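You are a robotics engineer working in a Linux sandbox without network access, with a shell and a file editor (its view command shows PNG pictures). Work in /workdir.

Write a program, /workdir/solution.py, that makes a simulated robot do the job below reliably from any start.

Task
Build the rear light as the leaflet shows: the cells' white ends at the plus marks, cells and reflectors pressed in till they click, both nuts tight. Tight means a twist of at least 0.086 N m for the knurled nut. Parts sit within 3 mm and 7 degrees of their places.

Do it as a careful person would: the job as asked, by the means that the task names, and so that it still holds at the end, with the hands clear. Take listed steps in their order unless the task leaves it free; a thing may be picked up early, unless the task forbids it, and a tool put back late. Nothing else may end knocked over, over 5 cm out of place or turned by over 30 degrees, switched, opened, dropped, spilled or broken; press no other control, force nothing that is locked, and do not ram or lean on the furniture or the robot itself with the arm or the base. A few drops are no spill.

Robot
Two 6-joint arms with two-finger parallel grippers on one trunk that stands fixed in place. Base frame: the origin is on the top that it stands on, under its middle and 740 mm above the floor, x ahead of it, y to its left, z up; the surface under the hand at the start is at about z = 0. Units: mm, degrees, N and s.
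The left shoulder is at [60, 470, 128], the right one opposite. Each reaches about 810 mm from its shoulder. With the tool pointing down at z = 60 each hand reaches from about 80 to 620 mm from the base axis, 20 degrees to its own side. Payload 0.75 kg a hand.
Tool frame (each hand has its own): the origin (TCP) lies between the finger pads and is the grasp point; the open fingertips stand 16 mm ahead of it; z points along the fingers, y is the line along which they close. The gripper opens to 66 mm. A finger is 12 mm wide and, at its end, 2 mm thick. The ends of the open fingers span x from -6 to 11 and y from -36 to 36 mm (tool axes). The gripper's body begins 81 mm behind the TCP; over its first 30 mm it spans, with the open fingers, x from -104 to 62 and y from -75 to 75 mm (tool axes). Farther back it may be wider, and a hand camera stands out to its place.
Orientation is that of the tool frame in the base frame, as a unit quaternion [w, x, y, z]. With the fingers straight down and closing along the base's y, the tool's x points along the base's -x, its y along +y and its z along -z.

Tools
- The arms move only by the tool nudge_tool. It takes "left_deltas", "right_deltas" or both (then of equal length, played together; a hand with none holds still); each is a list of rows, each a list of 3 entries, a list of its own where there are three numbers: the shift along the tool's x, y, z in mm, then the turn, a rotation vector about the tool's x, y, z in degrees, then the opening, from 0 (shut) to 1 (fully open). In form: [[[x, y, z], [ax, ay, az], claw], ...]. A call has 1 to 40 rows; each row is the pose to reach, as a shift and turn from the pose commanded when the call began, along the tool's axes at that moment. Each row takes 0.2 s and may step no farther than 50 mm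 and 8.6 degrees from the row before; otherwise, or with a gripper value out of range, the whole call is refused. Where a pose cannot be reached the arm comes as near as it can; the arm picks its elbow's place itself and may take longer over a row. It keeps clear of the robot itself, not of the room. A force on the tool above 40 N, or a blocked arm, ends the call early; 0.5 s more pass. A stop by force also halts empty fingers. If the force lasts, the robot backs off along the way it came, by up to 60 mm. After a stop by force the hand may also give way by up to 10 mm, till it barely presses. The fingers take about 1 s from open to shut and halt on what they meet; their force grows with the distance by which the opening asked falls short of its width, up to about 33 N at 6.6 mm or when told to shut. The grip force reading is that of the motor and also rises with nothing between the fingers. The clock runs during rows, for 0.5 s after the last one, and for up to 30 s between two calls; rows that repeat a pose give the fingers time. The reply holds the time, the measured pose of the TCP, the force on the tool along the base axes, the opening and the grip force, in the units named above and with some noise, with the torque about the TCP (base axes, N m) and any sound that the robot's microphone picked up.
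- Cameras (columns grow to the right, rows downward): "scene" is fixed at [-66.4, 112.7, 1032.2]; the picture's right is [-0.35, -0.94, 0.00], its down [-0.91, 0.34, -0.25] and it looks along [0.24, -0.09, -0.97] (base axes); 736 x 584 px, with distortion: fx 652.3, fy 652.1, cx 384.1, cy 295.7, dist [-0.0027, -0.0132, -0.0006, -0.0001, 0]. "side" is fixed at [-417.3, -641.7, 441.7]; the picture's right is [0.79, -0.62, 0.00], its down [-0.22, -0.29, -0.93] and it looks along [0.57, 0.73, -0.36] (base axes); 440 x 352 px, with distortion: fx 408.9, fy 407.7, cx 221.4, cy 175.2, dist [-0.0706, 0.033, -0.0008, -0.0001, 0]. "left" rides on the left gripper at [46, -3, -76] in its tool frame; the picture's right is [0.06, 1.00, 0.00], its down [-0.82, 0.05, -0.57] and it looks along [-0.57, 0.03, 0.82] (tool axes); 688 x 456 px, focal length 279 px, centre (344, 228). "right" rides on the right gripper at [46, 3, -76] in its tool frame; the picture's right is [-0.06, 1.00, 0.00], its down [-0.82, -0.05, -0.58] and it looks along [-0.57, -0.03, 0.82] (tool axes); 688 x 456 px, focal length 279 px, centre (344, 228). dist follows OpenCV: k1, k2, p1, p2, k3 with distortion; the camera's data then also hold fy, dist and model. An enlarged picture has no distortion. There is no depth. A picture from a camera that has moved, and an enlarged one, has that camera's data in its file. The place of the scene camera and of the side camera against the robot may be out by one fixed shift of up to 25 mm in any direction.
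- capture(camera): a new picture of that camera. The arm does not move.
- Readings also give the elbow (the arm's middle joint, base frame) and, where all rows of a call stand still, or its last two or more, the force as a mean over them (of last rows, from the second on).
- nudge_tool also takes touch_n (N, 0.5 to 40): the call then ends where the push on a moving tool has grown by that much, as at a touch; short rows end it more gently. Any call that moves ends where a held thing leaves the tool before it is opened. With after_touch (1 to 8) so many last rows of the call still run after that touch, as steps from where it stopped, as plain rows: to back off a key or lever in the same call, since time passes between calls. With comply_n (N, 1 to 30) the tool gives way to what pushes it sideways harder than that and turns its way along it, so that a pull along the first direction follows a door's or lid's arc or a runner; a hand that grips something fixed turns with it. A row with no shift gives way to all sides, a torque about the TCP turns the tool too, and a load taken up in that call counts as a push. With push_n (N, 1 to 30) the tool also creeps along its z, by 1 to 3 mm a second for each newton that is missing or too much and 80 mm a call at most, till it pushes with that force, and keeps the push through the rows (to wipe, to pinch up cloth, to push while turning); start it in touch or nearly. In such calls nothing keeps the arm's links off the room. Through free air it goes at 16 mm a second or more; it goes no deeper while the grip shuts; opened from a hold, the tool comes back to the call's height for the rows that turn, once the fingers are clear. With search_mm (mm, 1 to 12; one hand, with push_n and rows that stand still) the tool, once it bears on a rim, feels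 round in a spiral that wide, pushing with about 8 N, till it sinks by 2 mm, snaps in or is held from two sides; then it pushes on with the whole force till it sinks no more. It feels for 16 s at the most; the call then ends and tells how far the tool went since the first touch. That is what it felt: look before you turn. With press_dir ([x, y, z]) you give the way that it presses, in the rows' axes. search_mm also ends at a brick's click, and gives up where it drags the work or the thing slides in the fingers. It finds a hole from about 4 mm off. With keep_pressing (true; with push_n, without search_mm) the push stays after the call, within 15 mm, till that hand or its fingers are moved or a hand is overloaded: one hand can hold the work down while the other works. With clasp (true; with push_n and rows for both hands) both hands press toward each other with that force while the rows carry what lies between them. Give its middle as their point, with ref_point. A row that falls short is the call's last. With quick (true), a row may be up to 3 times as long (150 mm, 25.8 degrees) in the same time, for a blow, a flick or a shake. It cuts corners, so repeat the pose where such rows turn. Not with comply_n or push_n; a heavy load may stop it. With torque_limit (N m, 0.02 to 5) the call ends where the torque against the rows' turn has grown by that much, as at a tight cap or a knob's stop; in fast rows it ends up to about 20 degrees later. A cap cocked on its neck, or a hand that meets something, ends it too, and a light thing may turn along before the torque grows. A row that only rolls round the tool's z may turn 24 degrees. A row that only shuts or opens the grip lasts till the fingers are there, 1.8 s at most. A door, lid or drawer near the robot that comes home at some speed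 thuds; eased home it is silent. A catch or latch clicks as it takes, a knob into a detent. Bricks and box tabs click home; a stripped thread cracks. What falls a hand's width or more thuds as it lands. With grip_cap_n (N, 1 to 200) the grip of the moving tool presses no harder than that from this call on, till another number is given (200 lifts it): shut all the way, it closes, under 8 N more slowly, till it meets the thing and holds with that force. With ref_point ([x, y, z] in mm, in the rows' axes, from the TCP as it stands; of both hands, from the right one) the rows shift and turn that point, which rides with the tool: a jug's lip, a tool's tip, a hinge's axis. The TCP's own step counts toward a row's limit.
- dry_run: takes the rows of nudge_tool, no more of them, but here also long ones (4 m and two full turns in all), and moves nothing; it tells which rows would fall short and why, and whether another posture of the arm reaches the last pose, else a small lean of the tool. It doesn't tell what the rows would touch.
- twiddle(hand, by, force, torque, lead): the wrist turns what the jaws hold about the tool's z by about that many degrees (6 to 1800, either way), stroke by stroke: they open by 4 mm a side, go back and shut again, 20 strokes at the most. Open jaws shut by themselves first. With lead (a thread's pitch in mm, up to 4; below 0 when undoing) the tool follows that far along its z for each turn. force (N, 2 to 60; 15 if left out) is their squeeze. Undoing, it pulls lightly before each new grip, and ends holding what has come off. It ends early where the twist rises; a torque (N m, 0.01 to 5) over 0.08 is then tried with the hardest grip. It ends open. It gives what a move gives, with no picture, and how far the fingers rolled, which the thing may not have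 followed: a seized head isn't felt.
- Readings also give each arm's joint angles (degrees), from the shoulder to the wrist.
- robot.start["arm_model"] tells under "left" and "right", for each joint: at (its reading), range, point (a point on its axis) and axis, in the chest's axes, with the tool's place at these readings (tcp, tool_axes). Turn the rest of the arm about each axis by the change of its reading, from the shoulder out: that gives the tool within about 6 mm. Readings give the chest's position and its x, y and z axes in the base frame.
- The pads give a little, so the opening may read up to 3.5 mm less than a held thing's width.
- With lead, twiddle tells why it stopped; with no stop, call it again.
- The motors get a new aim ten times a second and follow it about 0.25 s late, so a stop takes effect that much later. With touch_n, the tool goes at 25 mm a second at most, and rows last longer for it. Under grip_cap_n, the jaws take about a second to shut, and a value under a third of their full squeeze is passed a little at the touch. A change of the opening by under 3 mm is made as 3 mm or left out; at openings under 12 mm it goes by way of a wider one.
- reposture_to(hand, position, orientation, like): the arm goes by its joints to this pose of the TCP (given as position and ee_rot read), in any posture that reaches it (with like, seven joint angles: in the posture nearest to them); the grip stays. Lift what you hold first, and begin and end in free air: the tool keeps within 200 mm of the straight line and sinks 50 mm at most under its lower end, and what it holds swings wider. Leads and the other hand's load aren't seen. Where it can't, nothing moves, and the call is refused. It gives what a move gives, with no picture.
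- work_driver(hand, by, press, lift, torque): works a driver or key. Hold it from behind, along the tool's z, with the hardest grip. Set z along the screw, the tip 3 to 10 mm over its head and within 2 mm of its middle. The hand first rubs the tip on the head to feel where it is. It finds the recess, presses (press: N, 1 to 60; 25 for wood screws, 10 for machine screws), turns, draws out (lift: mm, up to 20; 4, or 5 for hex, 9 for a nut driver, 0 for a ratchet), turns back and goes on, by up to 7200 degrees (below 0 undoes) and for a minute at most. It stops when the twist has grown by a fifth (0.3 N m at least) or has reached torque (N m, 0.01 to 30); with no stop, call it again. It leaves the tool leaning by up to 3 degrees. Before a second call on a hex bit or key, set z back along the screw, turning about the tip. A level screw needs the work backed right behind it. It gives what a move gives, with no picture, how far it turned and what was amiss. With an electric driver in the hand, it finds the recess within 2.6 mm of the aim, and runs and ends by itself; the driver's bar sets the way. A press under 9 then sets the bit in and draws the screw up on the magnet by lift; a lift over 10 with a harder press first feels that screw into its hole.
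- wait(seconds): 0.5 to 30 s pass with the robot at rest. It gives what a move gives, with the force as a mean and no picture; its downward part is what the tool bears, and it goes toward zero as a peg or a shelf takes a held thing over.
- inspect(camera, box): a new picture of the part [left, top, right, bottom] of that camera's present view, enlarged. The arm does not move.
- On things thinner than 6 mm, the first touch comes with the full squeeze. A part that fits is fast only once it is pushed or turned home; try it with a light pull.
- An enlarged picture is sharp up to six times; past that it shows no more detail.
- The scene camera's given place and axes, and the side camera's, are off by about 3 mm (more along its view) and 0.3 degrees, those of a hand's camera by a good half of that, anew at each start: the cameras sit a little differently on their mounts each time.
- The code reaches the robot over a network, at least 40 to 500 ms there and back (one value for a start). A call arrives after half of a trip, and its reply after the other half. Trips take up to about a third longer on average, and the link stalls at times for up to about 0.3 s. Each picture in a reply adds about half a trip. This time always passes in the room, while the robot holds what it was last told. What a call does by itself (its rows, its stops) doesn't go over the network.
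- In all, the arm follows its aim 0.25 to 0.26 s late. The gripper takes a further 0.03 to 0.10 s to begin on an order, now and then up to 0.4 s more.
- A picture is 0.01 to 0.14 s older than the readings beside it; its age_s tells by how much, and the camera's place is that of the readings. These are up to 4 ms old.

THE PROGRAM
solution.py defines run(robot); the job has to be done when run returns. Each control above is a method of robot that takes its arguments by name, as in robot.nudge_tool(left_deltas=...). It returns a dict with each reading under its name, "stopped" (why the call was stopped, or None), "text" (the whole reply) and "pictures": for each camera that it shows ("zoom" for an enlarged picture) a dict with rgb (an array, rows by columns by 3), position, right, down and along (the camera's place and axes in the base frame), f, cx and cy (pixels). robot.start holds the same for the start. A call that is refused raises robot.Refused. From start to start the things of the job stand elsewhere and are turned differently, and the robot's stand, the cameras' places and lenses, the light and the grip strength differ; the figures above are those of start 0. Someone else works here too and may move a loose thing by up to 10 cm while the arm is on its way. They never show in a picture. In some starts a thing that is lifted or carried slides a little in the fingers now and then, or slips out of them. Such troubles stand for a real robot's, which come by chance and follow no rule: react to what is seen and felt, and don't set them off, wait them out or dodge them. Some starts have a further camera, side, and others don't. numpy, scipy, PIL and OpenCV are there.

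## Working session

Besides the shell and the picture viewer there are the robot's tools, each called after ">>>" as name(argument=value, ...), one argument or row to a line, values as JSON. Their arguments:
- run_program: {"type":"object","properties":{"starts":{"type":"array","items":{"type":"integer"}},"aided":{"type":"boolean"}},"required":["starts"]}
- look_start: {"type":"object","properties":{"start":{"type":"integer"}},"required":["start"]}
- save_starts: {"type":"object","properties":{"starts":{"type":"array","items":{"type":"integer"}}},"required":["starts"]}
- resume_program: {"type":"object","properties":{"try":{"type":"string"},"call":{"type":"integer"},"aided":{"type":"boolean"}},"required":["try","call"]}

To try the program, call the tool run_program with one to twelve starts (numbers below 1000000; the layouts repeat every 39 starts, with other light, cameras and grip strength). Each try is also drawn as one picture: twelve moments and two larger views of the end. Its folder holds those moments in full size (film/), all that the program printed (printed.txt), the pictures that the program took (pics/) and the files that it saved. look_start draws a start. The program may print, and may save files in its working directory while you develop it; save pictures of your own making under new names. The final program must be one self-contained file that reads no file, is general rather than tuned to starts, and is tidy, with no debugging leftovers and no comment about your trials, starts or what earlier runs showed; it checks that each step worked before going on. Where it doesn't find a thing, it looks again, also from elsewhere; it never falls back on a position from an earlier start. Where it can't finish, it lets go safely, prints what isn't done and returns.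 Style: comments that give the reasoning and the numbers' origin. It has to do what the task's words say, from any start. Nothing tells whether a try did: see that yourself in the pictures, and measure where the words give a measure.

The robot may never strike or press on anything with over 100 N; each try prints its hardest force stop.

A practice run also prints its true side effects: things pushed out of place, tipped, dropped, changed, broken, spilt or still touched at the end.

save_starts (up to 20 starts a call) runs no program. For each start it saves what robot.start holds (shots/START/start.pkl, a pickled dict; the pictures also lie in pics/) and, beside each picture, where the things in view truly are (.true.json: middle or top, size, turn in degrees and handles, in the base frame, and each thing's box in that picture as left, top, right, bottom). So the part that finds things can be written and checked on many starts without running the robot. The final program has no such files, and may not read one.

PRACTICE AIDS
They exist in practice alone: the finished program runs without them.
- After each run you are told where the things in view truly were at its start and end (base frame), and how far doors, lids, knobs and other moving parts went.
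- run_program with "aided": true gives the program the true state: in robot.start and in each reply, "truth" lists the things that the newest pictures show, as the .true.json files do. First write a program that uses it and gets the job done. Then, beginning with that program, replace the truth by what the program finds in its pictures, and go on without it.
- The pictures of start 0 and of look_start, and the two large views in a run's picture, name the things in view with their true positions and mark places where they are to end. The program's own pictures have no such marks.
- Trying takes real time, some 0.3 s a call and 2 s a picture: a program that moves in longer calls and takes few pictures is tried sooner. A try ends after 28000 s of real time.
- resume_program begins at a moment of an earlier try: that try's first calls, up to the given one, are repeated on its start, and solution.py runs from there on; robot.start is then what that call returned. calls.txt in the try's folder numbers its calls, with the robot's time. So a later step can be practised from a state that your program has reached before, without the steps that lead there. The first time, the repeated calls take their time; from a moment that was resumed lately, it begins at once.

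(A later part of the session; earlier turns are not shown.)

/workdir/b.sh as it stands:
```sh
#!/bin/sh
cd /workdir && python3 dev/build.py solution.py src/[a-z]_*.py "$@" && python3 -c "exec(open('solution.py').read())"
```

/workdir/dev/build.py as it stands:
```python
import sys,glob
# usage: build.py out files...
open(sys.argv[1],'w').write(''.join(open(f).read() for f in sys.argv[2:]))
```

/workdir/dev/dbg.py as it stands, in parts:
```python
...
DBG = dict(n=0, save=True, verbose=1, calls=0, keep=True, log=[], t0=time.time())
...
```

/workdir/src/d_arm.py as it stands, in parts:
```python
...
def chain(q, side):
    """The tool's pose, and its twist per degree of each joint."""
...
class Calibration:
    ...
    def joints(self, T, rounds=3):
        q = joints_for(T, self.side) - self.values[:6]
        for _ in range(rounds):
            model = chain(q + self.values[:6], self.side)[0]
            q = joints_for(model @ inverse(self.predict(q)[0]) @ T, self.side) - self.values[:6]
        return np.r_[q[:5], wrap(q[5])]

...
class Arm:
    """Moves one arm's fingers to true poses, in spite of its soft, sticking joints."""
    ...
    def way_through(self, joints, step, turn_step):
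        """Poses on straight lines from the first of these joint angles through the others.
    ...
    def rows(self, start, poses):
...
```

```bash
cd /workdir; cat src/f_plan.py src/g_job.py
```

```text
# ----------------------------------------------------------------------------------------
# Planning: how to take a part so that it can be put in, clear of everything else.
# ----------------------------------------------------------------------------------------
class Grip:
    """How a sort of part is handled.

    across, width: the axis that the fingers close along (None: any) and the part's width there.
    tips, squeeze: the fingertips' height in the part's frame, and their force.
    slides, lifts: other places for the fingers, to the side and upward.
    entry: the height over its seat at which the part meets pegs, studs or rims.
    stop: the most that it stays over its seat once it has passed them and is set down lightly.
    """

    def __init__(self, across, width, tips, squeeze, slides, lifts, entry, stop):
        self.across, self.width, self.tips, self.squeeze = across, width, tips, squeeze
        self.slides, self.lifts, self.entry, self.stop = slides, lifts, entry, stop


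# The tips stay 1.5 mm off the table and 2 mm over the frames on the cover.
GRIPS = {
    BOARD: Grip(EY, 34, 1.5, 20, (0, 6, -6, 12, -12), (0, 2.5), PEG_Z - FLOOR_Z, 3),
    CUP: Grip(None, 24, 1.8, 12, (0,), (0, 3, 5.5), 5.5, 2.5),
    CELL: Grip(EY, 14, -4, 33, (0, 4, -4, 8, -8), (0, 2), 10.5, 6.5),
    COVER: Grip(EX, 58, 3, 33, (0, 8, -8, 16, -16), (0, 5, 10.5), STUD_Z - WALL_Z - COVER_TOP + 3, 3),
    NUT: Grip(None, 18, 3, 15, (0,), (0, 3), STUD_Z - WALL_Z - COVER_TOP, 7),
    REFLECTOR: Grip(EX, 44, 4.2, 33, (0, 4, -4), (0, 1.5), FRAME_TOP - COVER_TOP, 3.5),
}
LEANS = (0, 8, -8, 16, -16, 24, -24, 32, -32)            # of the hand, about the line that the fingers close along
BODY = body_points()
PADS = np.array([2, 0, TIP_Z - 4])           # where the fingers bear on a part


def clearance(T, openings, things):
    """The least room round the fingers at these openings; the gripper's body needs 8 mm more."""
    fingers, body = carry(T, np.vstack([finger_points(o) for o in openings])), carry(T, BODY)
    room = min(10.0, body[:, 2].min() - 8)   # over the table
    for thing in things:
        away = thing.distance(T[None, :3, 3])[0]
        if away < 130:
            room = min(room, thing.distance(fingers).min())
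        if away < 200:
            room = min(room, thing.distance(body).min() - 8)
    return room


def tightness(room):
    return math.inf if room < 0.4 else 3.0 * max(0, 3 - room) ** 2


def grasps(part):
    """(cost, tool pose) for the ways to close the fingers on the part, the plainest first."""
    grip, found = GRIPS[part.kind], []
    turns = np.arange(0, 360, 15) if grip.across is None else heading(grip.across) + np.array([-90, 90])
    for yaw, lean, slide, lift in itertools.product(turns, LEANS, grip.slides, grip.lifts):
        R = turn(EZ * yaw) @ DOWN @ turn(EY * lean)
        corners = np.array([[-1.2, 0, TIP_Z], [8.5, 0, TIP_Z]]) @ R.T
        place = np.r_[(turn(EZ * yaw) @ EX * slide - R @ PADS)[:2], grip.tips + lift - corners[:, 2].min()]
        for roll in (0, 12, -12) if part.kind is CELL else (0,):
            T = part.pose @ pose(R=turn(EX * roll)) @ pose(place, R)
            cost = 0.15 * abs(lean) + 0.1 * angle_between(T[:3, 2], -EZ) + 0.3 * abs(slide) + 0.6 * lift
            found.append((cost, T))
    return sorted(found, key=lambda pair: pair[0])


def alike(kind):
    """Turns that leave the part looking the same."""
    if kind is CELL:
        return [pose(R=turn(EX * roll)) for roll in range(-20, 21, 4)]
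    return [pose(yaw=yaw) for yaw in np.arange(0, 360, kind.period or 15)]


def best_placing(arm, kind, held, seat, things):
    """(cost, tool pose) to bring a part, at held in the tool's frame, to its seat."""
    best, width = (math.inf, None), GRIPS[kind].width
    options = []
    for twin in alike(kind):
        T = seat @ twin @ inverse(held)
        turning = abs(wrap(heading(T[:3, 1]) - heading(arm.tool[:3, 1])))
        options.append((arm.effort(T) + 0.15 * angle_between(T[:3, 2], -EZ) + 0.002 * turning, T))
    for cost, T in sorted(options, key=lambda pair: pair[0]):
        if cost < best[0] and arm.effort(raised(T, max(25, STUD_Z + 12 - seat[2, 3]))) < math.inf:
            cost += tightness(clearance(raised(T, 1), [width + 4], things))
            best = min(best, (cost, T), key=lambda pair: pair[0])
    return best


class Plan:
    def __init__(self, cost=math.inf, arm=None, grasp=None, opening=None):
        self.cost, self.arm, self.grasp, self.opening = cost, arm, grasp, opening


def best_grasp(arms, part, things, seat=None, allowed=lambda arm, T: True, ready=None):
    """The cheapest way to take the part, and to put it on its seat too if one is given.
    An arm that is ready over the part is preferred, turned as it is."""
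    best, width, placings = Plan(), GRIPS[part.kind].width, {}
    for base, T in grasps(part):
        if base >= best.cost:
            break
        for arm in arms:
            cost = base + arm.effort(T) + 4 * bool(ready and not (arm is ready and arm.is_turned_like(T)))
            if cost >= best.cost or arm.effort(raised(T, 35)) == math.inf:
                continue
            if carry(T, finger_points(width + 10))[:, 2].min() < 0.8:
                continue
            # 5 mm of air on each side of the part where there is room for it, else 2.5.
            extra, opening = min((tightness(clearance(T, [width, o], things)) + 0.4 * (width + 10 - o), o)
                                 for o in (min(width + 10, FULL_OPENING), width + 5))
            cost += extra
            if seat is not None and cost < best.cost:
                held = inverse(T) @ part.pose
                key = arm.name, tuple(np.round(held[:3, 2:] if part.kind.period == 0 else held[:3], 2).ravel())
                if key not in placings:
                    placings[key] = best_placing(arm, part.kind, held, seat, things)[0]
                cost += placings[key]
            if cost < best.cost and allowed(arm, T):
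                best = Plan(cost, arm, T, opening)
    return best


# ----------------------------------------------------------------------------------------
# The workplace. The world's frame is the scene camera's, set down so that the holder stands at z = 0.
# ----------------------------------------------------------------------------------------
PARTS = (COVER, BOARD, REFLECTOR, CELL, NUT, CUP)        # the large ones first: they hide look-alikes
FOUND = 0.6                                              # the least quality of a true match


def hand_pose(x, y, z, yaw=0.0):
    return pose((x, y, z), turn(EZ * yaw) @ DOWN)


def at_height(T, z):
    return raised(T, z - T[2, 3])


def settled(kind, T):
    """A measured pose without the tilt and height that a thing on the table cannot have."""
    if kind is CELL:
        across = unit(np.cross(EZ, T[:3, 0]))
        T = pose(T[:3, 3], np.c_[T[:3, 0], across, np.cross(T[:3, 0], across)])
    if T[2, 3] > kind.rest + (1.5 if kind is CELL else 4):
        return T
    return pose((*T[:2, 3], kind.rest), yaw=heading(T[:3, 0]))


class Workplace:
    """Knows what stands where, and moves the hands among it."""

    def __init__(self, robot):
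        self.robot = robot
        self.arms = [Arm(robot, "left"), Arm(robot, "right")]
        self.busy = None                     # the arm that is over the table
        self.holder = self.scene_camera = None
        self.fixed, self.fitted, self.loose = [Thing(ROBOT, pose())], [], []
        self.surveyed, self.missed = False, []

    @property
    def things(self):
        return self.fixed + self.fitted + self.loose

    def apart_from(self, part):
        return [thing for thing in self.things if thing is not part]

    def on_holder(self, part):
        return (np.abs(carry(inverse(self.holder.pose), part.pose[:3, 3])[:2]) < PLATE).all()

    # ---- Moving about -------------------------------------------------------------------

    def in_lane(self, T):
        """T, moved along x to where the hand can turn clear of mast, arm's foot and leaflet."""
        T = T.copy()
        T[0, 3] = max(T[0, 3], 170 + 0.6 * np.clip(abs(T[1, 3]) - 300, 0, 150))
        for thing in self.fixed:
            while thing.kind is LEAFLET and thing.distance(T[None, :3, 3] + 81 * EZ)[0] < 135:
                T[0, 3] -= 5
        return T

    def allowed(self, arm, T):
        """Near itself the robot has the last word. It is asked with 6 mm to spare toward the mast."""
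        if self.fixed[0].distance(T[None, :3, 3])[0] > 140:
            return True
        nearer = displaced(T, np.r_[-6 * unit(T[:2, 3]), 0, 0, 0, 0])
        return arm.allows(self.in_lane(at_height(T, 200)), raised(T, 60), nearer)

    def travel(self, arm, T, opening=None):
        """Up as far as the things under the way need, across, and down to T."""
        if not arm.in_step:
            arm.get_in_step()
        way = [arm.tool, T]
        if norm(gap(*way)[:2]) > 40 or norm(gap(*way)[3:]) > 20:
            way[1:1] = [self.in_lane(P) for P in way]
        line = np.vstack([np.linspace(a[:3, 3], b[:3, 3], 40) for a, b in zip(way, way[1:])]) * [1, 1, 0]
        width, under = 60, TIP_Z
        if arm.load:
            points = carry(arm.held, arm.load.kind.shape.points[:, :3])
            width = max(width, arm.load.kind.size + 20)
            under = max(under, *(-(points @ P[2, :3]).min() for P in way))
        top = max([thing.kind.top + thing.pose[2, 3] for thing in self.things
                   if thing.kind not in (ROBOT, LEAFLET) and thing.distance(line).min() < width], default=0)
        cruise = max(top, 22) + under + 20   # 22 mm is the tallest part, wherever it may have got to
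        if way[0][2, 3] < cruise - 5:
            arm.go(arm.within_reach(at_height(way[0], cruise)), step=15)
        level = [arm.within_reach(at_height(P, max(cruise, min(way[0][2, 3], T[2, 3])))) for P in way[1:]]
        arm.go(*level, opening=opening)
        if abs(level[-1][2, 3] - T[2, 3]) > 1:
            arm.go(T, step=15)

    def park(self, arm):
        """To the arm's own side, out of the other's way and of the scene camera's view."""
        if not arm.in_step:
            arm.get_in_step()
        arm.go(arm.within_reach(at_height(arm.tool, max(arm.tool[2, 3], 130))))
        arm.go(arm.within_reach(self.in_lane(arm.tool)), hand_pose(300, 420 * arm.side, 250),
               hand_pose(306, 642 * arm.side, 250), opening=FULL_OPENING)

    def use(self, arm):
        """Only one arm at a time is over the table."""
        if self.busy not in (None, arm):
            self.park(self.busy)
        self.busy = arm
        if arm and len(arm.calibration.sightings) < 3:
            self.calibrate(arm)

    def upright_over(self, point):
        """The better arm to stand straight over a point, and its tool's pose there with the wrist unturned."""
        poses = {arm: hand_pose(*point, heading(point - shoulder(arm.side))) for arm in self.arms}
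        arm = min(self.arms, key=lambda arm: arm.effort(poses[arm]) + arm.effort(raised(poses[arm], 30))
                  + 4 * (arm is not self.busy))
        self.use(arm)
        return arm, poses[arm]

    # ---- Looking ------------------------------------------------------------------------

    def survey(self):
        """Finds the holder, the leaflet, the tray and the loose parts in the scene camera."""
        self.use(None)
        view = scene_view(self.robot)
        if self.holder is None:
            found = find(HOLDER, view, view.pose, area=np.array([[60, -200], [440, 200]]), height=15, tries=2)
            if not found or found[0].quality < FOUND:
                raise Trouble("the holder is not to be seen")
            T = found[0].pose
            self.holder = Thing(HOLDER, pose((*T[:2, 3], 0), yaw=heading(T[:3, 0])))
            self.scene_camera = raised(view.pose, -T[2, 3])
        # What lies askew on the holder is known from a hand's camera; this one would not make it out.
        self.fixed[1:], self.loose = [self.holder], list(filter(self.on_holder, self.loose))
        for kind in (LEAFLET, *PARTS, TRAY):
            wanted = kind.count - sum(thing.kind is kind for thing in self.things)
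            if wanted:
                self.note(find(kind, view, self.scene_camera, self.things), wanted)
        # Heights show poorly from so far above, but what lies over the tray lies on it.
        for tray, part in itertools.product(self.fixed, self.loose):
            if tray.kind is TRAY and tray.distance(at_height(part.pose, 3)[None, :3, 3])[0] < 0:
                part.pose = at_height(part.pose, max(part.pose[2, 3], tray.pose[2, 3] + TRAY_Z + part.kind.rest))
        self.surveyed = True

    def note(self, found, wanted=1):
        """Takes the best matches for things, and tells whether there were any."""
        # What a hand has twice failed to see from near is only a look-alike.
        found = [thing for thing in found if thing.quality > FOUND and
                 sum(norm(gap(thing.pose, T)[:2]) < 8 for T in self.missed) < 2]
        for thing in found[:wanted]:
            thing.pose = settled(thing.kind, thing.pose)
            (self.loose if thing.kind in PARTS else self.fixed).append(thing)
        return bool(found)

    def doubt(self, part):
        """A part was not where it was taken to be: it has to be looked for again."""
        self.missed.append(part.pose)
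        self.loose.remove(part)
        self.surveyed = False

    def sweep_table(self, kind):
        """Looks for a part with the hands' cameras, first round the mast, which hides it from the scene camera."""
        for (x, yaw), y in itertools.product(((190, 180), (240, 0), (400, 0)), (40, 220, 400, -40, -220, -400)):
            arm = self.arms[y < 0]
            self.use(arm)
            self.travel(arm, arm.within_reach(self.in_lane(hand_pose(x, y, 170, yaw))), FULL_OPENING)
            view, camera = arm.look(), arm.camera
            middle = camera[:2, 3] + 140 * unit(camera[:2, 2])       # of what shows over and between the fingers
            if self.note(find(kind, view, camera, self.things, np.array([middle - 155, middle + 155]))):
                return True
        return False

    def sweep_holder(self, kind):
        """Looks for a part that has fallen onto the plate, into the housing or onto the cover."""
        middle = self.holder.pose[:2, 3]
        area, levels = np.array([middle - 115, middle + 115]), (PLATE_Z, FLOOR_Z + 3, WALL_Z + 3, WALL_Z + COVER_TOP)
        for yaw in (-90, 90):
            arm, T = self.upright_over(np.r_[middle, 150])
            self.travel(arm, arm.within_reach(T @ pose(yaw=yaw)), FULL_OPENING)
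            self.sight_holder(arm)
            view = arm.look()
            found = [thing for level in levels for thing in find(kind, view, arm.camera, self.fitted, area, level, 3)]
            if self.note(sorted(filter(self.on_holder, found), key=lambda thing: -thing.quality)):
                return True
        return False

    def sweep(self, kind):
        if not self.sweep_table(kind) and not self.sweep_holder(kind):
            self.missed, self.surveyed = [], False       # then it is one of the supposed look-alikes after all
            raise Trouble(f"no {kind.name} is to be seen")

    def in_the_way(self, arm, part):
        """What may hide a part from the hand's camera."""
        load = [(arm.load.kind.shape, inverse(arm.mount) @ arm.held)] if arm.load else []
        return occluders(self.apart_from(part), arm.camera) + load

    def sight_holder(self, arm):
        return arm.sight(arm.look(), HOLDER.shape, self.holder.pose, others=self.in_the_way(arm, self.holder))

    def calibrate(self, arm):
        """Looks at the holder with the wrist turned four ways: that tells the joints' errors apart."""
        x, y = self.holder.pose[:2, 3]
        for z, yaw, side in ((170, 0, 20), (115, 70, 0), (110, -90, 30), (120, -180, 0), (105, 0, -25)):
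            self.travel(arm, arm.within_reach(hand_pose(x, y + side * arm.side, z, yaw * arm.side)), FULL_OPENING)
            if not arm.calibration.sightings:
                arm.find_mount()
            self.sight_holder(arm)
        if len(arm.calibration.sightings) < 3:
            raise Trouble(f"the {arm.name} hand's camera does not make out the holder")

    def measure(self, arm, part):
        """A wide look at a loose part under the hand, to aim a close one."""
        kind = part.kind
        for close in (False, True):
            seen = inverse(arm.camera) @ part.pose
            view = arm.look(carry(seen, kind.shape.points[:, :3]) if close else None)
            play = resting_freedom(kind, seen, 3, 3, *((2, 3) if self.on_holder(part) else (0.7, 0.5)))
            fit = arm.sight(view, kind.near if close else kind.shape, part.pose, play, self.in_the_way(arm, part))
            if fit.share > 0.65 and fit.count > 25:
                part.pose = settled(kind, arm.camera @ fit.pose)
            elif close:
                self.doubt(part)
                raise Trouble(f"the {kind.name} is not where it was seen")

    def check_hand(self, arm):
        """Measures where the part sits in the fingers; it may have slid or swung between them."""
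        kind = arm.load.kind
        seen = inverse(arm.mount) @ arm.held
        view = arm.look(carry(seen, kind.shape.points[:, :3]))
        pads = inverse(arm.mount) @ pose(PADS)
        for doubt in (1, 3):
            fit = search(kind.near, seen, [view], doubt * freedom(pads, (1.5, 0.4, 1.5), (1, 4, 1), seen[:3, 3]))
            if fit.share > 0.5 and fit.count > 20:
                arm.held = arm.mount @ fit.pose
                return
        raise Trouble(f"the {kind.name} is not to be made out between the fingers")

    def check_place(self, arm, part):
        """Measures a part on the holder, from over it. False if it is not there."""
        kind = part.kind
        seen = inverse(arm.camera) @ part.pose
        view = arm.look(carry(seen, kind.shape.points[:, :3]))
        free = freedom(seen, (1, 1, 1.2), (1.5 * (kind is not CELL), 1.5, 2 * (kind.period > 0)), seen[:3, 3])
        for doubt in (1, 4):
            fit = search(kind.near, seen, [view], doubt * free, self.in_the_way(arm, part))
            if fit.share > 0.5 and fit.count > 25:
                part.pose = arm.camera @ fit.pose
                return True
        return False
```

```bash
cd /workdir; cat src/h_job.py
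```

```text
# ----------------------------------------------------------------------------------------
# The job, in the leaflet's order: each part, what carries it, and its places on that.
# ----------------------------------------------------------------------------------------
STEPS = (
    (BOARD, HOLDER, [(0, 0, FLOOR_Z)]),
    (CUP, BOARD, [(0, 0, BOARD_TOP)]),
    (CELL, HOLDER, [(0, CELL_Y, 39.3), (0, -CELL_Y, 39.3)]),
    (COVER, HOLDER, [(0, 0, WALL_Z)]),
    (NUT, HOLDER, [(0, STUD_Y, WALL_Z + COVER_TOP), (0, -STUD_Y, WALL_Z + COVER_TOP)]),
    (REFLECTOR, COVER, [(0, FRAME_Y, COVER_TOP), (0, -FRAME_Y, COVER_TOP)]),
)
TOUCH = 6          # N; more than the joints' friction takes up
FIRM = 36          # N; a push fit takes up to 25 N, and the joints' friction up to 8
PITCH = 0.8        # mm; the studs are M5
PATIENCE = 10      # troubles with any one part
STROKE = 300       # degrees; most of the wrist's range
TWIST = 0.105      # N m; 0.086 is asked for, and the rest is for the errors of the reading


class Seat:
    def __init__(self, kind, base, place):
        self.kind, self.base, self.place = kind, base, pose(place)
        self.part, self.misses, self.pushes, self.clicked, self.done = None, 0, 0, False, False

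    @property
    def pose(self):
        return self.base.pose @ self.place

    def nearest(self):
        """Of the poses in which the part looks seated, the one most like its own."""
        twins = [self.pose @ twin for twin in alike(self.kind)]
        return min(twins, key=lambda T: norm(gap(self.part.pose, T)[3:]))

    def offset(self):
        """How far the part is from its place: sideways, upward and the angle."""
        off, axis = gap(self.part.pose, self.nearest()), 0 if self.kind is CELL else 2
        tilt = angle_between(self.part.pose[:3, axis], self.pose[:3, axis])
        return norm(off[:2]), off[2], tilt if self.kind in (CELL, CUP, NUT) else norm(off[3:])


class Job(Workplace):
    def __init__(self, robot):
        super().__init__(robot)
        self.seats, self.patience = {}, PATIENCE

    # ---- Taking and putting -------------------------------------------------------------

    def size_up(self, part, seat):
        """Plans the grasp. The part is measured with the hand turned as it will grasp, so that
        what is unknown about the arm is the same in both."""
        others = self.apart_from(part)
        plan = best_grasp(self.arms, part, others, seat, self.allowed)
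        for _ in range(3):
            if plan.arm:
                arm, T = plan.arm, plan.grasp @ pose(-60 * EZ)
                self.use(arm)
            else:
                arm, T = self.upright_over(self.in_lane(at_height(part.pose, 100))[:3, 3])
            self.travel(arm, arm.within_reach(T), FULL_OPENING)
            self.measure(arm, part)
            plan = best_grasp(self.arms, part, others, seat, self.allowed, arm)
            if plan.arm is arm and arm.is_turned_like(plan.grasp):
                return plan
        raise Trouble(f"there is no way to take the {part.kind.name}")

    def take(self, part, seat):
        """Picks the part up, in a way that suits the seat's pose if one is given."""
        grip, plan = GRIPS[part.kind], self.size_up(part, seat)
        arm = plan.arm
        above = part.kind.top + part.pose[2, 3] + 4 - carry(plan.grasp, finger_points(plan.opening))[:, 2].min()
        self.travel(arm, raised(plan.grasp, above + 15), plan.opening)
        arm.come_down(raised(plan.grasp, above), PADS, 1.0)
        self.surveyed, surveyed = False, self.surveyed
        if arm.lower(plan.grasp, TOUCH) > 2.5:
            raise Trouble(f"the fingers met something beside the {part.kind.name}")
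        arm.set_fingers(0, grip_cap_n=grip.squeeze)
        if not self.fits_fingers(arm, part.kind):
            self.doubt(part)
            raise Trouble(f"the fingers did not shut on the {part.kind.name}")
        arm.load, arm.held = part, inverse(arm.tool) @ part.pose
        arm.held[1, 3] = 0                   # the fingers have brought it to their middle
        self.loose.remove(part)
        arm.lift(25)
        self.check_hand(arm)
        self.surveyed = surveyed
        return arm

    @staticmethod
    def fits_fingers(arm, kind):
        """The pads give by up to 3.5 mm."""
        return -4 < arm.opening - GRIPS[kind].width < 2

    def let_go(self, arm):
        part, arm.load = arm.load, None
        part.pose = arm.tool @ arm.held
        arm.relax()
        arm.set_fingers(GRIPS[part.kind].width + 5)
        arm.lift(25)
        return part

    def set_aside(self, arm, seat):
        """Puts the held part down on a free spot from where an arm can take it to the seat's pose."""
        kind, options = arm.load.kind, []
        # One that has swung far in the fingers is not set down level: it swings back as it meets the table.
        swing = heading((-arm.held[2, 2], arm.held[0, 2]))
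        held = pose(PADS, turn(EY * (swing - np.clip(swing, -32, 32)))) @ pose(-PADS) @ arm.held
        spots = [np.array([x, y, kind.rest]) for x in range(170, 400, 30) for y in range(-270, 271, 30)]
        spots = [spot for spot in spots if min(thing.distance(spot[None])[0] for thing in self.things) > kind.size + 30]
        spots.sort(key=lambda spot: max(norm(spot - shoulder(side)) for side in (1, -1)))
        for spot, yaw in itertools.product(spots[:24:3], (0, 90, 180, 270)[:max(1, kind.period // 90)]):
            there = Thing(kind, pose(spot, yaw=yaw))
            cost, T = best_placing(arm, kind, held, there.pose, self.things)
            if cost < math.inf:
                options.append((cost + best_grasp(self.arms, there, self.things, seat).cost, T))
        if not options:
            raise Trouble(f"there is no room to put the {kind.name} down")
        T = min(options, key=lambda pair: pair[0])[1]
        self.travel(arm, raised(T, 20 - carry(T @ arm.held, kind.shape.points[:, :3])[:, 2].min()))
        arm.lower(raised(T, -1.5), TOUCH)
        part = self.let_go(arm)
        part.pose = settled(kind, at_height(part.pose, kind.rest))
        self.loose.append(part)

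    def fetch(self, seats):
        """Gets a part for one of these seats into a hand that reaches that seat, and gives the seat."""
        kind, arm = seats[0].kind, self.busy
        for _ in range(3):
            if arm and arm.load:
                seat = min(seats, key=lambda seat: best_placing(arm, kind, arm.held, seat.pose, self.things)[0])
                if best_placing(arm, kind, arm.held, seat.pose, self.things)[1] is not None:
                    return seat
                self.set_aside(arm, seat.pose)
            if not self.surveyed:
                self.survey()
            if not any(part.kind is kind for part in self.loose):
                self.sweep(kind)
                for seat in seats:           # it may have slipped from the fingers right into its place
                    if norm(gap(self.loose[-1].pose, seat.pose)[:2]) < 2.5:
                        self.assign(self.loose.pop(), seat)
                        return seat
            parts = [part for part in self.loose if part.kind is kind]
            parts = list(filter(self.on_holder, parts)) or parts         # one that lies there is in the way
            pairs = [(best_grasp(self.arms, part, self.apart_from(part), seat.pose, self.allowed).cost, part, seat)
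                     for part in parts for seat in seats]
            cost, part, seat = min(pairs, key=lambda pair: pair[0])
            arm = self.take(part, seat.pose if cost < math.inf else None)
        raise Trouble(f"no arm brings the {kind.name} to its place")

    def aim(self, arm, seat):
        """The tool's pose that has the held part on its seat. After each miss it lies farther along
        a spiral, out to the 0.9 mm that the measurements may be off."""
        place = seat.pose
        if seat.kind is COVER:               # its walls pass the cells' ends by 1 mm: it meets them half way
            a, b = (carry(inverse(place), cell.part.pose[:3, 3])[0] / 2 for cell in self.seats[CELL])
            place = place @ pose((a + b) / 2 * EX, yaw=heading((2 * CELL_Y, b - a)))
        T = best_placing(arm, seat.kind, arm.held, place, self.things)[1]
        if T is None:
            raise Trouble(f"the {seat.kind.name} sits badly in the fingers")
        return pose(turn(EZ * 137.5 * seat.misses) @ EX * min(0.3 * seat.misses, 0.9)) @ T

    def hover(self, arm, seat):
        """Brings the held part to 2 mm over where it meets its seat, true to half a millimetre."""
        kind, height = seat.kind, GRIPS[seat.kind].entry + 2
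        self.travel(arm, raised(self.aim(arm, seat), height + 15))
        self.check_hand(arm)
        self.sight_holder(arm)
        ends = np.array([[0, 0, 0]] if kind.period == 0 else [[20, 0, 0], [-20, 0, 0]])
        ends = np.array([[0, STUD_Y, 0], [0, -STUD_Y, 0]]) if kind is COVER else ends
        for _ in range(3):
            arm.come_down(raised(self.aim(arm, seat), height), carry(arm.held, ends), 0.5)
            self.check_hand(arm)
            if kind is REFLECTOR:
                self.check_cover(arm, seat.base)
            T = self.aim(arm, seat)
            if arm.miss(T, carry(arm.held, ends))[0] < 0.9:
                break
        return T

    def check_cover(self, arm, cover):
        """The cover has play on the studs, and its frames leave the reflectors none."""
        seen = inverse(arm.camera) @ cover.pose
        play = freedom(seen, (0.5, 0.5, 0.1), (0.05, 0.05, 0.4), seen[:3, 3])
        fit = arm.sight(arm.look(carry(seen, COVER.shape.points[:, :3])), COVER.shape, cover.pose, play,
                        self.in_the_way(arm, cover))
        if fit.share > 0.5 and fit.count > 40:
            cover.pose = arm.camera @ fit.pose

    def put_in(self, arm, seat):
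        kind = seat.kind
        T = self.hover(arm, seat)
        if arm.lower(raised(T, -1.5), TOUCH) - 1.5 > GRIPS[kind].stop:
            seat.misses += 1
            raise Trouble(f"the {kind.name} does not go in")
        self.assign(arm.load, seat)
        self.let_go(arm)
        seat.part.pose = raised(seat.nearest(), max(seat.offset()[1], 0))
        seat.clicked = arm.clicked

    def assign(self, part, seat):
        self.fitted.append(part)
        seat.part, seat.pushes, seat.clicked = part, 0, False

    def unseat(self, seat):
        self.fitted.remove(seat.part)
        self.loose.append(seat.part)
        seat.part = None

    # ---- Making it fast -----------------------------------------------------------------

    def inspect_seat(self, seat):
        """Looks at a part that has been put in, and gives its height over the seat.
        One that lies beside its place in two views counts as loose again."""
        part, arm, expected = seat.part, self.busy, seat.part.pose
        for again in (False, True):
            part.pose = expected
            if again or arm is None or norm(gap(arm.tool, part.pose)[:2]) > 45:
                arm, T = self.upright_over(np.r_[part.pose[:2, 3], STUD_Z + 40])
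                T = T @ pose(yaw=-70 if arm.roll > 0 else 70)
            else:
                T = at_height(arm.tool, max(STUD_Z, part.pose[2, 3] + part.kind.top) + 30)
            self.travel(arm, arm.within_reach(T), FULL_OPENING)
            self.sight_holder(arm)
            seen = self.check_place(arm, part)
            aside, above, angle = seat.offset()
            if seen and aside < 2.5 and above < GRIPS[seat.kind].stop and angle < 6:
                return above
        self.unseat(seat)
        raise Trouble(f"the {seat.kind.name} does not lie in its place")

    def press_home(self, seat):
        """Presses on the part's middle with the shut fingertips."""
        top = seat.part.pose[:3, 3] + seat.kind.top * EZ
        arm, T = self.upright_over(top + TIP_Z * EZ)
        T = T @ pose(-3.6 * EX)              # the middle of the tips
        self.travel(arm, raised(T, 25), 0)
        arm.come_down(raised(T, 4), TIP_Z * EZ, 1.0)
        seat.pushes += 1
        try:
            arm.lower(raised(T, -8), FIRM)
            arm.relax()
            arm.lift(25)
        finally:
            seat.clicked = arm.clicked

    def screw(self, seat, above, pace):
        """Up to four strokes on a nut that stands so far above the cover. Gives the angle after which it
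        withstood TWIST, or infinity if it did not.

        Once the nut bears, its twist grows by 0.015 N m a degree, and fingers that slip on it walk off it.
        As a stop comes 0.25 s late, the strokes that may end on the cover go at the slow pace.
        """
        # The tips stand 5 mm over the nut's foot, which keeps them over the frames as they go down with it.
        arm, T = self.upright_over(seat.pose[:3, 3] + (max(above, 0) + 5 + TIP_Z) * EZ)
        T = T @ pose(yaw=-STROKE / 2) @ pose(-1.5 * EX)       # the nut toward the middle of the pads
        self.travel(arm, raised(T, 25), 28)
        arm.come_down(raised(T, 9), TIP_Z * EZ, 0.9)
        if arm.lower(T, TOUCH) > 2.5:
            raise Trouble("the fingers met the nut")
        arm.relax(2.5)                       # as far as the nut goes down; the push also makes the thread catch
        turned, stopped = 0, False
        while turned < 4 * STROKE - 30 and not stopped:
            if arm.roll > STROKE / 2 - 30:
                arm.roll_to(-STROKE / 2)
            arm.set_fingers(0, grip_cap_n=200)
            if not self.fits_fingers(arm, NUT):
                raise Trouble("the fingers did not shut on the nut")
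            # The twist counts from a call's start, so each grip is turned in one call, of 40 rows at most.
            start, rate = arm.roll, 23 if above - PITCH * (turned + STROKE) / 360 > 1.2 else pace
            try:
                arm.roll_to(min(start + 38 * rate, STROKE / 2), rate, torque_limit=TWIST)
            except Trouble:
                stopped = "torque grew" in arm.reply["stopped"] and self.fits_fingers(arm, NUT)
                if not stopped:
                    raise
            turned += arm.roll - start
            arm.set_fingers(28)
        arm.lift(25)
        return turned if stopped else math.inf

    def tighten(self, seat, above):
        """A nut is tight when it is seen to be down and withstands TWIST in a fresh grip."""
        pace = 4.0
        for _ in range(5):
            turned = self.screw(seat, above, pace)
            above = self.inspect_seat(seat)
            if turned < 30 and above < 1.5:
                return
            pace = 2.0 if turned < math.inf else 4.0
        raise Trouble("the nut does not come tight")

    def click_in(self, seat):
        """A part that two firm pushes do not click in rests on a rim or a contact tab: it is put in anew."""
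        while not seat.clicked:
            if seat.pushes == 2:
                self.unseat(seat)
                raise Trouble(f"the {seat.kind.name} does not click")
            self.press_home(seat)
            if not seat.clicked:
                self.inspect_seat(seat)
        seat.part.pose = at_height(seat.part.pose, seat.pose[2, 3])

    def make_fast(self, seat):
        above = self.inspect_seat(seat)
        if seat.kind is NUT:
            self.tighten(seat, above)
        elif seat.kind in (CELL, REFLECTOR):
            self.click_in(seat)
        seat.done = True

    # ---- The whole ----------------------------------------------------------------------

    def recover(self):
        """After a trouble: the hand comes free, and keeps a part only if it truly has it."""
        arm = self.busy
        if arm is None:
            return
        arm.relax()
        if arm.load:
            arm.set_fingers(0, hold=3)
            if not self.fits_fingers(arm, arm.load.kind):
                arm.load, self.surveyed = None, False
        if not arm.load:
            arm.set_fingers(arm.opening + 8)
        arm.lift(30)

    def step(self, seats):
        """One go at the next thing to do for these seats."""
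        seat = next((seat for seat in seats if seat.part and not seat.done), None)
        if seat is None:
            seat = self.fetch([seat for seat in seats if not seat.part])
        if seat.part is None:
            self.put_in(self.busy, seat)
        self.make_fast(seat)

    def persist(self, action, *arguments):
        """Does something, over again after each trouble, as long as there is patience left."""
        troubled = False
        while True:
            try:
                if troubled:
                    self.recover()
                return action(*arguments)
            except (Trouble, self.robot.Refused) as trouble:
                self.patience -= 1
                if self.patience < 0:
                    raise
                print(f"{trouble}; trying again")
                troubled = True

    def get_ready(self):
        for arm in self.arms:
            self.park(arm)
        self.survey()

    def build(self):
        if self.holder is None:
            self.persist(self.get_ready)
        for kind, carrier, places in STEPS:
            base = next(thing for thing in self.things if thing.kind is carrier)
            seats = self.seats.setdefault(kind, [Seat(kind, base, place) for place in places])
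            while not all(seat.done for seat in seats):
                self.patience = PATIENCE
                self.persist(self.step, seats)

    def withdraw(self):
        """Puts down whatever is still held and takes the hand away."""
        if self.busy and self.busy.load:
            self.set_aside(self.busy, None)
        self.use(None)

    def report(self):
        for kind, _, places in STEPS:
            done = sum(seat.done for seat in self.seats.get(kind, []))
            if done < len(places):
                print(f"not done: {kind.name} ({done} of {len(places)} fitted)")


def run(robot):
    job = Job(robot)
    for part in (job.build, lambda: job.persist(job.withdraw)):
        job.patience = PATIENCE
        try:
            part()
        except (Trouble, robot.Refused) as trouble:
            print(f"giving up: {trouble}")
    job.report()
```

```bash
cd /workdir; ls runs/040_start64/state*; tail -60 runs/040_start64/printed.txt | cut -c1-250; sed -n 900,935p runs/040_start64/calls.txt | cut -c1-200
```

```text
runs/040_start64/state0016.pkl
runs/040_start64/state0046.pkl
runs/040_start64/state0074.pkl
runs/040_start64/state0097.pkl
runs/040_start64/state0102.pkl
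runs/040_start64/state0116.pkl
runs/040_start64/state0135.pkl
runs/040_start64/state0140.pkl
runs/040_start64/state0160.pkl
runs/040_start64/state0212.pkl
runs/040_start64/state0231.pkl
runs/040_start64/state0246.pkl
runs/040_start64/state0279.pkl
runs/040_start64/state0310.pkl
runs/040_start64/state0329.pkl
runs/040_start64/state0354.pkl
runs/040_start64/state0359.pkl
runs/040_start64/state0394.pkl
runs/040_start64/state0413.pkl
runs/040_start64/state0505.pkl
runs/040_start64/state0523.pkl
runs/040_start64/state0546.pkl
runs/040_start64/state0627.pkl
runs/040_start64/state0856.pkl
runs/040_start64/state0904.pkl
runs/040_start64/state0922.pkl
runs/040_start64/state1262.pkl
runs/040_start64/state1814.pkl
runs/040_start64/state2367.pkl
runs/040_start64/state2919.pkl
runs/040_start64/state3472.pkl
runs/040_start64/state4025.pkl
runs/040_start64/state4577.pkl
runs/040_start64/state5129.pkl
runs/040_start64/state5682.pkl
runs/040_start64/state6234.pkl
== take reflector[ 164. -341.] | call 3580 t 2694.3 real 1826
   [125] measure reflector share 0.85 n 68 strain 0.6 moved [-0.05 -0.35  0.39  0.03 -0.17  0.18]
   [126] measure reflector share 0.88 n 60 strain 0.4 moved [ 0.23 -0.14  0.23 -0.07  0.09 -0.22]
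   [127] measure reflector share 0.85 n 68 strain 0.4 moved [-0.18 -0.16  0.28  0.02 -0.17  0.21]
   [128] measure reflector share 0.84 n 57 strain 0.2 moved [ 0.18 -0.08  0.13 -0.04  0.07 -0.2 ]
   [129] measure reflector share 0.85 n 68 strain 0.6 moved [-0.01 -0.32  0.33  0.03 -0.13  0.12]
   [130] measure reflector share 0.91 n 62 strain 0.3 moved [ 0.18 -0.13  0.07 -0.06  0.06 -0.2 ]
there is no way to take the reflector; trying again
== recover  | call 4022 t 2906.7 real 1951
== step  | call 4025 t 2963.9 real 1953
== take reflector[ 164. -341.] | call 4133 t 2963.9 real 1985
   [131] measure reflector share 0.85 n 68 strain 0.5 moved [-0.28 -0.06  0.49  0.03 -0.11  0.1 ]
   [132] measure reflector share 0.87 n 59 strain 0.2 moved [ 0.19 -0.1  -0.05 -0.06  0.07 -0.16]
   [133] measure reflector share 0.85 n 68 strain 0.6 moved [-0.34 -0.18  0.45  0.02 -0.12  0.1 ]
   [134] measure reflector share 0.87 n 59 strain 0.2 moved [ 0.16 -0.13  0.08 -0.06  0.02 -0.13]
   [135] measure reflector share 0.85 n 68 strain 0.6 moved [-0.3  -0.48  0.19  0.01 -0.14  0.13]
   [136] measure reflector share 0.88 n 60 strain 0.5 moved [ 0.31 -0.2   0.27 -0.07  0.08 -0.25]
there is no way to take the reflector; trying again
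== recover  | call 4574 t 3173.8 real 2113
== step  | call 4577 t 3230.8 real 2116
== take reflector[ 164. -341.] | call 4685 t 3230.8 real 2146
   [137] measure reflector share 0.85 n 68 strain 0.5 moved [-0.14 -0.04  0.49  0.02 -0.16  0.17]
   [138] measure reflector share 0.87 n 59 strain 0.4 moved [ 0.24 -0.2   0.19 -0.04  0.08 -0.22]
   [139] measure reflector share 0.85 n 68 strain 0.5 moved [-0.13  0.04  0.46  0.02 -0.13  0.13]
   [140] measure reflector share 0.90 n 61 strain 0.2 moved [ 0.05 -0.33 -0.17 -0.04  0.02 -0.13]
   [141] measure reflector share 0.85 n 68 strain 0.6 moved [-0.33 -0.17  0.41  0.02 -0.12  0.11]
   [142] measure reflector share 0.85 n 58 strain 0.2 moved [ 0.25 -0.05  0.04 -0.07  0.06 -0.17]
there is no way to take the reflector; trying again
== recover  | call 5126 t 3440.2 real 2276
== step  | call 5129 t 3496.9 real 2278
== take reflector[ 164. -341.] | call 5237 t 3496.9 real 2308
   [143] measure reflector share 0.85 n 68 strain 0.6 moved [-0.36 -0.2   0.4   0.02 -0.18  0.21]
   [144] measure reflector share 0.88 n 60 strain 0.3 moved [ 0.25 -0.19  0.15 -0.04  0.12 -0.26]
   [145] measure reflector share 0.85 n 68 strain 0.6 moved [-0.01 -0.09  0.47  0.03 -0.2   0.22]
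   [146] measure reflector share 0.85 n 58 strain 0.3 moved [ 0.21 -0.2   0.08 -0.04  0.12 -0.29]
   [147] measure reflector share 0.85 n 68 strain 0.5 moved [-0.1  -0.14  0.43  0.03 -0.16  0.16]
   [148] measure reflector share 0.87 n 59 strain 0.3 moved [ 0.19 -0.14  0.1  -0.06  0.12 -0.24]
there is no way to take the reflector; trying again
== recover  | call 5679 t 3708.9 real 2434
== step  | call 5682 t 3766.4 real 2436
== take reflector[ 164. -340.] | call 5790 t 3766.4 real 2466
   [149] measure reflector share 0.85 n 68 strain 0.6 moved [-0.19 -0.26  0.39  0.02 -0.17  0.18]
   [150] measure reflector share 0.85 n 58 strain 0.2 moved [ 0.14 -0.08  0.08 -0.06  0.09 -0.19]
   [151] measure reflector share 0.85 n 68 strain 0.5 moved [-0.06 -0.26  0.34  0.03 -0.18  0.2 ]
   [152] measure reflector share 0.90 n 61 strain 0.2 moved [ 0.2  -0.18  0.01 -0.05  0.09 -0.23]
   [153] measure reflector share 0.85 n 68 strain 0.4 moved [-0.45 -0.19  0.26  0.01 -0.14  0.15]
   [154] measure reflector share 0.87 n 59 strain 0.2 moved [ 0.2  -0.03 -0.03 -0.1   0.1  -0.23]
there is no way to take the reflector; trying again
== recover  | call 6231 t 3976.7 real 2592
== step  | call 6234 t 4033.9 real 2594
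== take reflector[ 164. -341.] | call 6342 t 4033.9 real 2625
   [155] measure reflector share 0.85 n 68 strain 0.5 moved [-0.14 -0.19  0.34  0.02 -0.14  0.14]
   [156] measure reflector share 0.90 n 61 strain 0.3 moved [ 0.27 -0.04  0.2  -0.06  0.03 -0.21]
   [157] measure reflector share 0.85 n 68 strain 0.5 moved [-0.25 -0.15  0.43  0.03 -0.16  0.16]
   [158] measure reflector share 0.88 n 60 strain 0.2 moved [ 0.19 -0.09  0.06 -0.07  0.08 -0.21]
   [159] measure reflector share 0.85 n 68 strain 0.5 moved [-0.24 -0.34  0.21  0.02 -0.14  0.14]
   [160] measure reflector share 0.90 n 61 strain 0.2 moved [ 0.2  -0.1   0.03 -0.07  0.05 -0.21]
giving up: there is no way to take the reflector
not done: reflector (1 of 2 fitted)
END calls 6786 real 2760
900 1412.4 s nudge_tool
901 1413.8 s nudge_tool
902 1415.5 s nudge_tool
903 1417.2 s nudge_tool
904 1419.6 s nudge_tool
905 1421.3 s nudge_tool
906 1422.8 s nudge_tool
907 1423.3 s capture
908 1424.1 s inspect
909 1426.0 s nudge_tool
910 1428.8 s nudge_tool
911 1430.1 s nudge_tool
912 1432.1 s nudge_tool
913 1433.7 s nudge_tool
914 1435.2 s nudge_tool
915 1436.6 s nudge_tool
916 1438.0 s nudge_tool
917 1439.3 s nudge_tool
918 1440.7 s nudge_tool
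919 1442.0 s nudge_tool
920 1443.4 s nudge_tool
921 1445.6 s nudge_tool
922 1448.0 s nudge_tool
923 1448.4 s dry_run
924 1448.9 s dry_run
925 1453.9 s nudge_tool
926 1455.3 s nudge_tool
927 1455.7 s capture
928 1456.7 s inspect
929 1457.8 s dry_run
930 1458.2 s dry_run
931 1458.7 s dry_run
932 1459.2 s dry_run
933 1459.6 s dry_run
934 1460.1 s dry_run
935 1460.6 s dry_run
```

```bash
cd /workdir; cat > dev/res.py <<'EOF'
DBG["resume"] = "/workdir/runs/040_start64/state0922.pkl"
DBG["verbose"] = 1
_allows = Arm.allows
def allows(self, *poses):
    way = self.way_through([self.command, *map(self.calibration.joints, poses)], 150, 30)[-40:]
    reply = self.robot.dry_run(**self.rows(chain(self.command, self.side)[0], way))
    print("DRY", len(way), "cmd", self.command, "goal", self.calibration.joints(poses[-1]), poses[-1][:3, 3])
    print("     ", reply["text"][:900].replace("\n", " / "))
    short = reply.get(self.name + " hand would fall short", "").split("(")[0]
    DBG["nd"] = DBG.get("nd", 0) + 1
    if DBG["nd"] > 8: raise SystemExit
    return str(len(way)) not in re.findall(r"\d+", short)
Arm.allows = allows
EOF
./b.sh dev/dbg.py dev/res.py; grep -n "== take reflector" -A12 runs/040_start64/printed.txt | head -50 | cut -c1-200
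```

```text
282:== take reflector[ 120. -221.] | call 843 t 1219.0 real 941
283-   [84] measure reflector share 0.77 n 77 strain 0.5 moved [-0.63 -0.3   0.44 -0.    0.07 -0.08]
284-   [85] measure reflector share 0.99 n 87 strain 1.3 moved [ 0.02 -0.26  1.38 -0.08 -0.01 -0.01]
285-   come_down True calls 2 miss [0.58 0.05 0.31]
286-      lower d 6.0 push 0: tips [-144.3  -179.54    7.89] tilt [-0.07 -0.27] yaw 61.2 F [0.5 1.4 5. ] open 54.0
287-      lower d 3.7 push 0: tips [-144.2  -179.3     4.03] tilt [-0.08 -0.34] yaw 61.2 F [1.2 1.9 5.9] open 54.0
288-   [86] check_hand reflector share 1.00 n 61 strain 0.5 moved [-0.01 -0.4  -0.58  0.78  0.05  0.13]
289-   held right [ 2.91  0.03 19.3 ] lean 1 open 42.8
290-== put_in right reflector[265. -71.] | call 856 t 1346.0 real 954
291-   [87] check_hand reflector share 0.92 n 55 strain 0.4 moved [-0.12  0.05  0.22 -0.75  0.03 -0.03]
292-   [88] sight_holder holder share 0.94 n 72 strain 0.4 moved [-0.02  0.16  0.03  0.01 -0.01  0.01]
293-   come_down True calls 12 miss [0.39 1.66 0.26]
294-   [89] check_hand reflector share 0.95 n 59 strain 0.8 moved [-0.05 -0.03 -0.26  0.76 -0.81 -0.22]
--
319:== take reflector[ 163. -341.] | call 923 t 1448.0 real 1037
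320-   [95] measure reflector share 0.81 n 81 strain 1.0 moved [-0.09  0.97 -0.63  0.04 -0.07  0.03]
321-   [96] measure reflector share 1.00 n 88 strain 0.5 moved [ 0.29  0.45 -0.16  0.08  0.14 -0.26]
322-   [97] measure reflector share 0.85 n 68 strain 0.7 moved [ 0.35 -0.11  0.69  0.01 -0.04  0.  ]
323-   [98] measure reflector share 0.88 n 60 strain 0.6 moved [ 0.26 -0.35  0.45 -0.06  0.08 -0.2 ]
324-   [99] measure reflector share 0.85 n 68 strain 0.6 moved [ 0.   -0.33  0.42  0.01 -0.14  0.15]
325-   [100] measure reflector share 0.84 n 57 strain 0.8 moved [ 0.24 -0.33  0.64 -0.04  0.04 -0.18]
326-there is no way to take the reflector; trying again
327-== recover  | call 1259 t 1567.4 real 1143
328-== step  | call 1262 t 1624.4 real 1145
329:== take reflector[ 164. -340.] | call 1370 t 1624.4 real 1174
330-   [101] measure reflector share 0.85 n 68 strain 0.6 moved [-0.37 -0.34  0.43  0.03 -0.23  0.27]
331-   [102] measure reflector share 0.82 n 56 strain 0.5 moved [ 0.22 -0.29  0.28 -0.06  0.12 -0.28]
332-   [103] measure reflector share 0.85 n 68 strain 0.7 moved [-0.23 -0.16  0.61  0.02 -0.12  0.1 ]
333-   [104] measure reflector share 0.90 n 61 strain 0.4 moved [ 0.23 -0.26  0.2  -0.05  0.06 -0.21]
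334-   [105] measure reflector share 0.85 n 68 strain 0.5 moved [-0.12 -0.36  0.31  0.02 -0.14  0.14]
335-   [106] measure reflector share 0.88 n 60 strain 0.6 moved [ 0.27 -0.22  0.4  -0.05  0.04 -0.17]
336-there is no way to take the reflector; trying again
337-== recover  | call 1811 t 1832.8 real 1299
338-== step  | call 1814 t 1889.4 real 1301
339:== take reflector[ 164. -340.] | call 1922 t 1889.4 real 1331
340-   [107] measure reflector share 0.85 n 68 strain 0.6 moved [-0.44 -0.36  0.39  0.03 -0.12  0.12]
341-   [108] measure reflector share 0.85 n 58 strain 0.4 moved [ 0.27 -0.19  0.26 -0.06  0.09 -0.22]
342-   [109] measure reflector share 0.85 n 68 strain 0.5 moved [-0.32 -0.33  0.31  0.02 -0.16  0.18]
343-   [110] measure reflector share 0.87 n 59 strain 0.3 moved [ 0.25 -0.13  0.21 -0.04  0.04 -0.18]
344-   [111] measure reflector share 0.85 n 68 strain 0.6 moved [ 0.03 -0.04  0.57  0.01 -0.1   0.07]
345-   [112] measure reflector share 0.88 n 60 strain 0.4 moved [ 0.22 -0.18  0.2  -0.07  0.07 -0.2 ]
346-there is no way to take the reflector; trying again
347-== recover  | call 2364 t 2098.9 real 1457
348-== step  | call 2367 t 2155.7 real 1459
349:== take reflector[ 164. -340.] | call 2475 t 2155.7 real 1487
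350-   [113] measure reflector share 0.85 n 68 strain 0.4 moved [-0.25 -0.2   0.3   0.02 -0.19  0.21]
351-   [114] measure reflector share 0.90 n 61 strain 0.2 moved [ 0.18 -0.08  0.05 -0.08  0.09 -0.24]
352-   [115] measure reflector share 0.85 n 68 strain 0.6 moved [-0.   -0.2   0.44  0.03 -0.19  0.21]
353-   [116] measure reflector share 0.87 n 59 strain 0.2 moved [ 0.21 -0.13  0.05 -0.05  0.1  -0.25]
354-   [117] measure reflector share 0.85 n 68 strain 0.6 moved [-0.52 -0.38  0.35  0.02 -0.14  0.14]
```

>>> resume_program(
  try="040_start64",
  call=922,
  aided=true,
)

```text
start 64: the program ran to its end; ended at 1463 s after 15 calls; force stops 0; side effects: none; picture: runs/041_start64/film.png
truly, at the start (base frame, mm): diode board middle [327.0, 299.0, 7.0], turned 78.0 degrees; mirror cup middle [96.0, 195.0, 5.0], turned 136.0 degrees; light cover middle [351.0, -148.0, 11.0], turned 53.0 degrees; battery cell middle [432.0, 236.0, 7.0], turned -174.0 degrees; prism reflector middle [115.0, -223.0, 5.0], turned -119.0 degrees; knurled nut middle [170.0, -67.0, 6.0], turned -75.0 degrees; battery cell middle [244.0, 162.0, 7.0], turned -53.0 degrees; prism reflector middle [158.0, -342.0, 5.0], turned -19.0 degrees; knurled nut middle [275.0, -309.0, 6.0], turned 8.0 degrees; rear light leaflet middle [572.0, -95.0, 133.0], turned -80.0 degrees
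truly, at the end (base frame, mm): diode board middle [260.0, -40.0, 37.0], turned -90.0 degrees; mirror cup middle [260.0, -39.0, 44.0], turned 136.0 degrees; light cover middle [260.0, -41.0, 49.0], turned 90.0 degrees; battery cell middle [261.0, -78.0, 39.0], turned -90.0 degrees; prism reflector middle [260.0, -73.0, 62.0], turned -90.0 degrees; knurled nut middle [260.0, -101.0, 63.0], turned -75.0 degrees; battery cell middle [260.0, -2.0, 40.0], turned -90.0 degrees; prism reflector middle [158.0, -342.0, 5.0], turned -19.0 degrees; knurled nut middle [260.0, 21.0, 63.0], turned 13.0 degrees; scrap tray middle [215.0, 850.0, 15.0], turned -90.0 degrees; rusty sprocket middle [350.0, 870.0, 6.0], turned -80.0 degrees; new sprocket middle [240.0, 1010.0, 6.0], turned -65.0 degrees; carrier clip box middle [660.0, 450.0, 55.0], turned -88.0 degrees
ould meet the robot's body; short by 57.0 mm and 0.0 degrees; no clear posture reaches the last pose from here; it does with the tool turned by [-14.0, 5.0, 0.0] degrees about the base axes)
DRY 9 cmd [ 51.41 -33.1  149.21   2.2   62.    69.46] goal [  54.8   -21.82  156.14    1.93   44.56 -106.95] [ 159.86 -335.37   20.4 ]
      right hand would fall short: row 9 (row 9: the arm would meet the robot's body; short by 55.0 mm and 0.0 degrees; no clear posture reaches the last pose from here; it does with the tool turned by [-14.0, 5.0, 0.0] degrees about the base axes)
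DRY 3 cmd [ 51.41 -33.1  149.21   2.2   62.    69.46] goal [ 53.21 -21.98 155.86   2.26  44.9   71.22] [ 163.61 -336.68   21.9 ]
      right hand would fall short: row 3 (row 3: the arm would meet the robot's body; short by 56.0 mm and 0.0 degrees; no clear posture reaches the last pose from here; it does with the tool turned by [-14.0, 5.0, 0.0] degrees about the base axes)
DRY 9 cmd [ 51.41 -33.1  149.21   2.2   62.    69.46] goal [  54.8   -22.15  155.99    1.93   45.05 -106.95] [ 159.86 -335.37   21.9 ]
      right hand would fall short: row 9 (row 9: the arm would meet the robot's body; short by 54.0 mm and 0.0 degrees; no clear posture reaches the last pose from here; it does with the tool turned by [-14.0, 5.0, 0.0] degrees about the base axes)
DRY 3 cmd [ 51.41 -33.1  149.21   2.2   62.    69.46] goal [ 51.86 -21.37 155.81   2.27  44.35  69.87] [ 167.35 -337.99   20.4 ]
      right hand would fall short: row 3 (row 3: the arm would meet the robot's body; short by 56.0 mm and 0.0 degrees; no clear posture reaches the last pose from here; it does with the tool turned by [-14.0, 5.0, 0.0] degrees about the base axes)
DRY 3 cmd [ 51.41 -33.1  149.21   2.2   62.    69.46] goal [ 54.57 -21.9  156.2    2.26  44.47  72.59] [ 159.86 -335.37   20.4 ]
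      right hand would fall short: row 3 (row 3: the arm would meet the robot's body; short by 59.0 mm and 0.0 degrees; no clear posture reaches the last pose from here; it does with the tool turned by [-14.0, 5.0, 0.0] degrees about the base axes)
DRY 9 cmd [ 51.41 -33.1  149.21   2.2   62.    69.46] goal [  56.18  -22.04  156.32    1.93   44.62 -105.57] [ 156.12 -334.07   20.4 ]
      right hand would fall short: row 9 (row 9: the arm would meet the robot's body; short by 55.0 mm and 0.0 degrees; no clear posture reaches the last pose from here; it does with the tool turned by [-14.0, 5.0, 0.0] degrees about the base axes)
END calls 937 real 994
```

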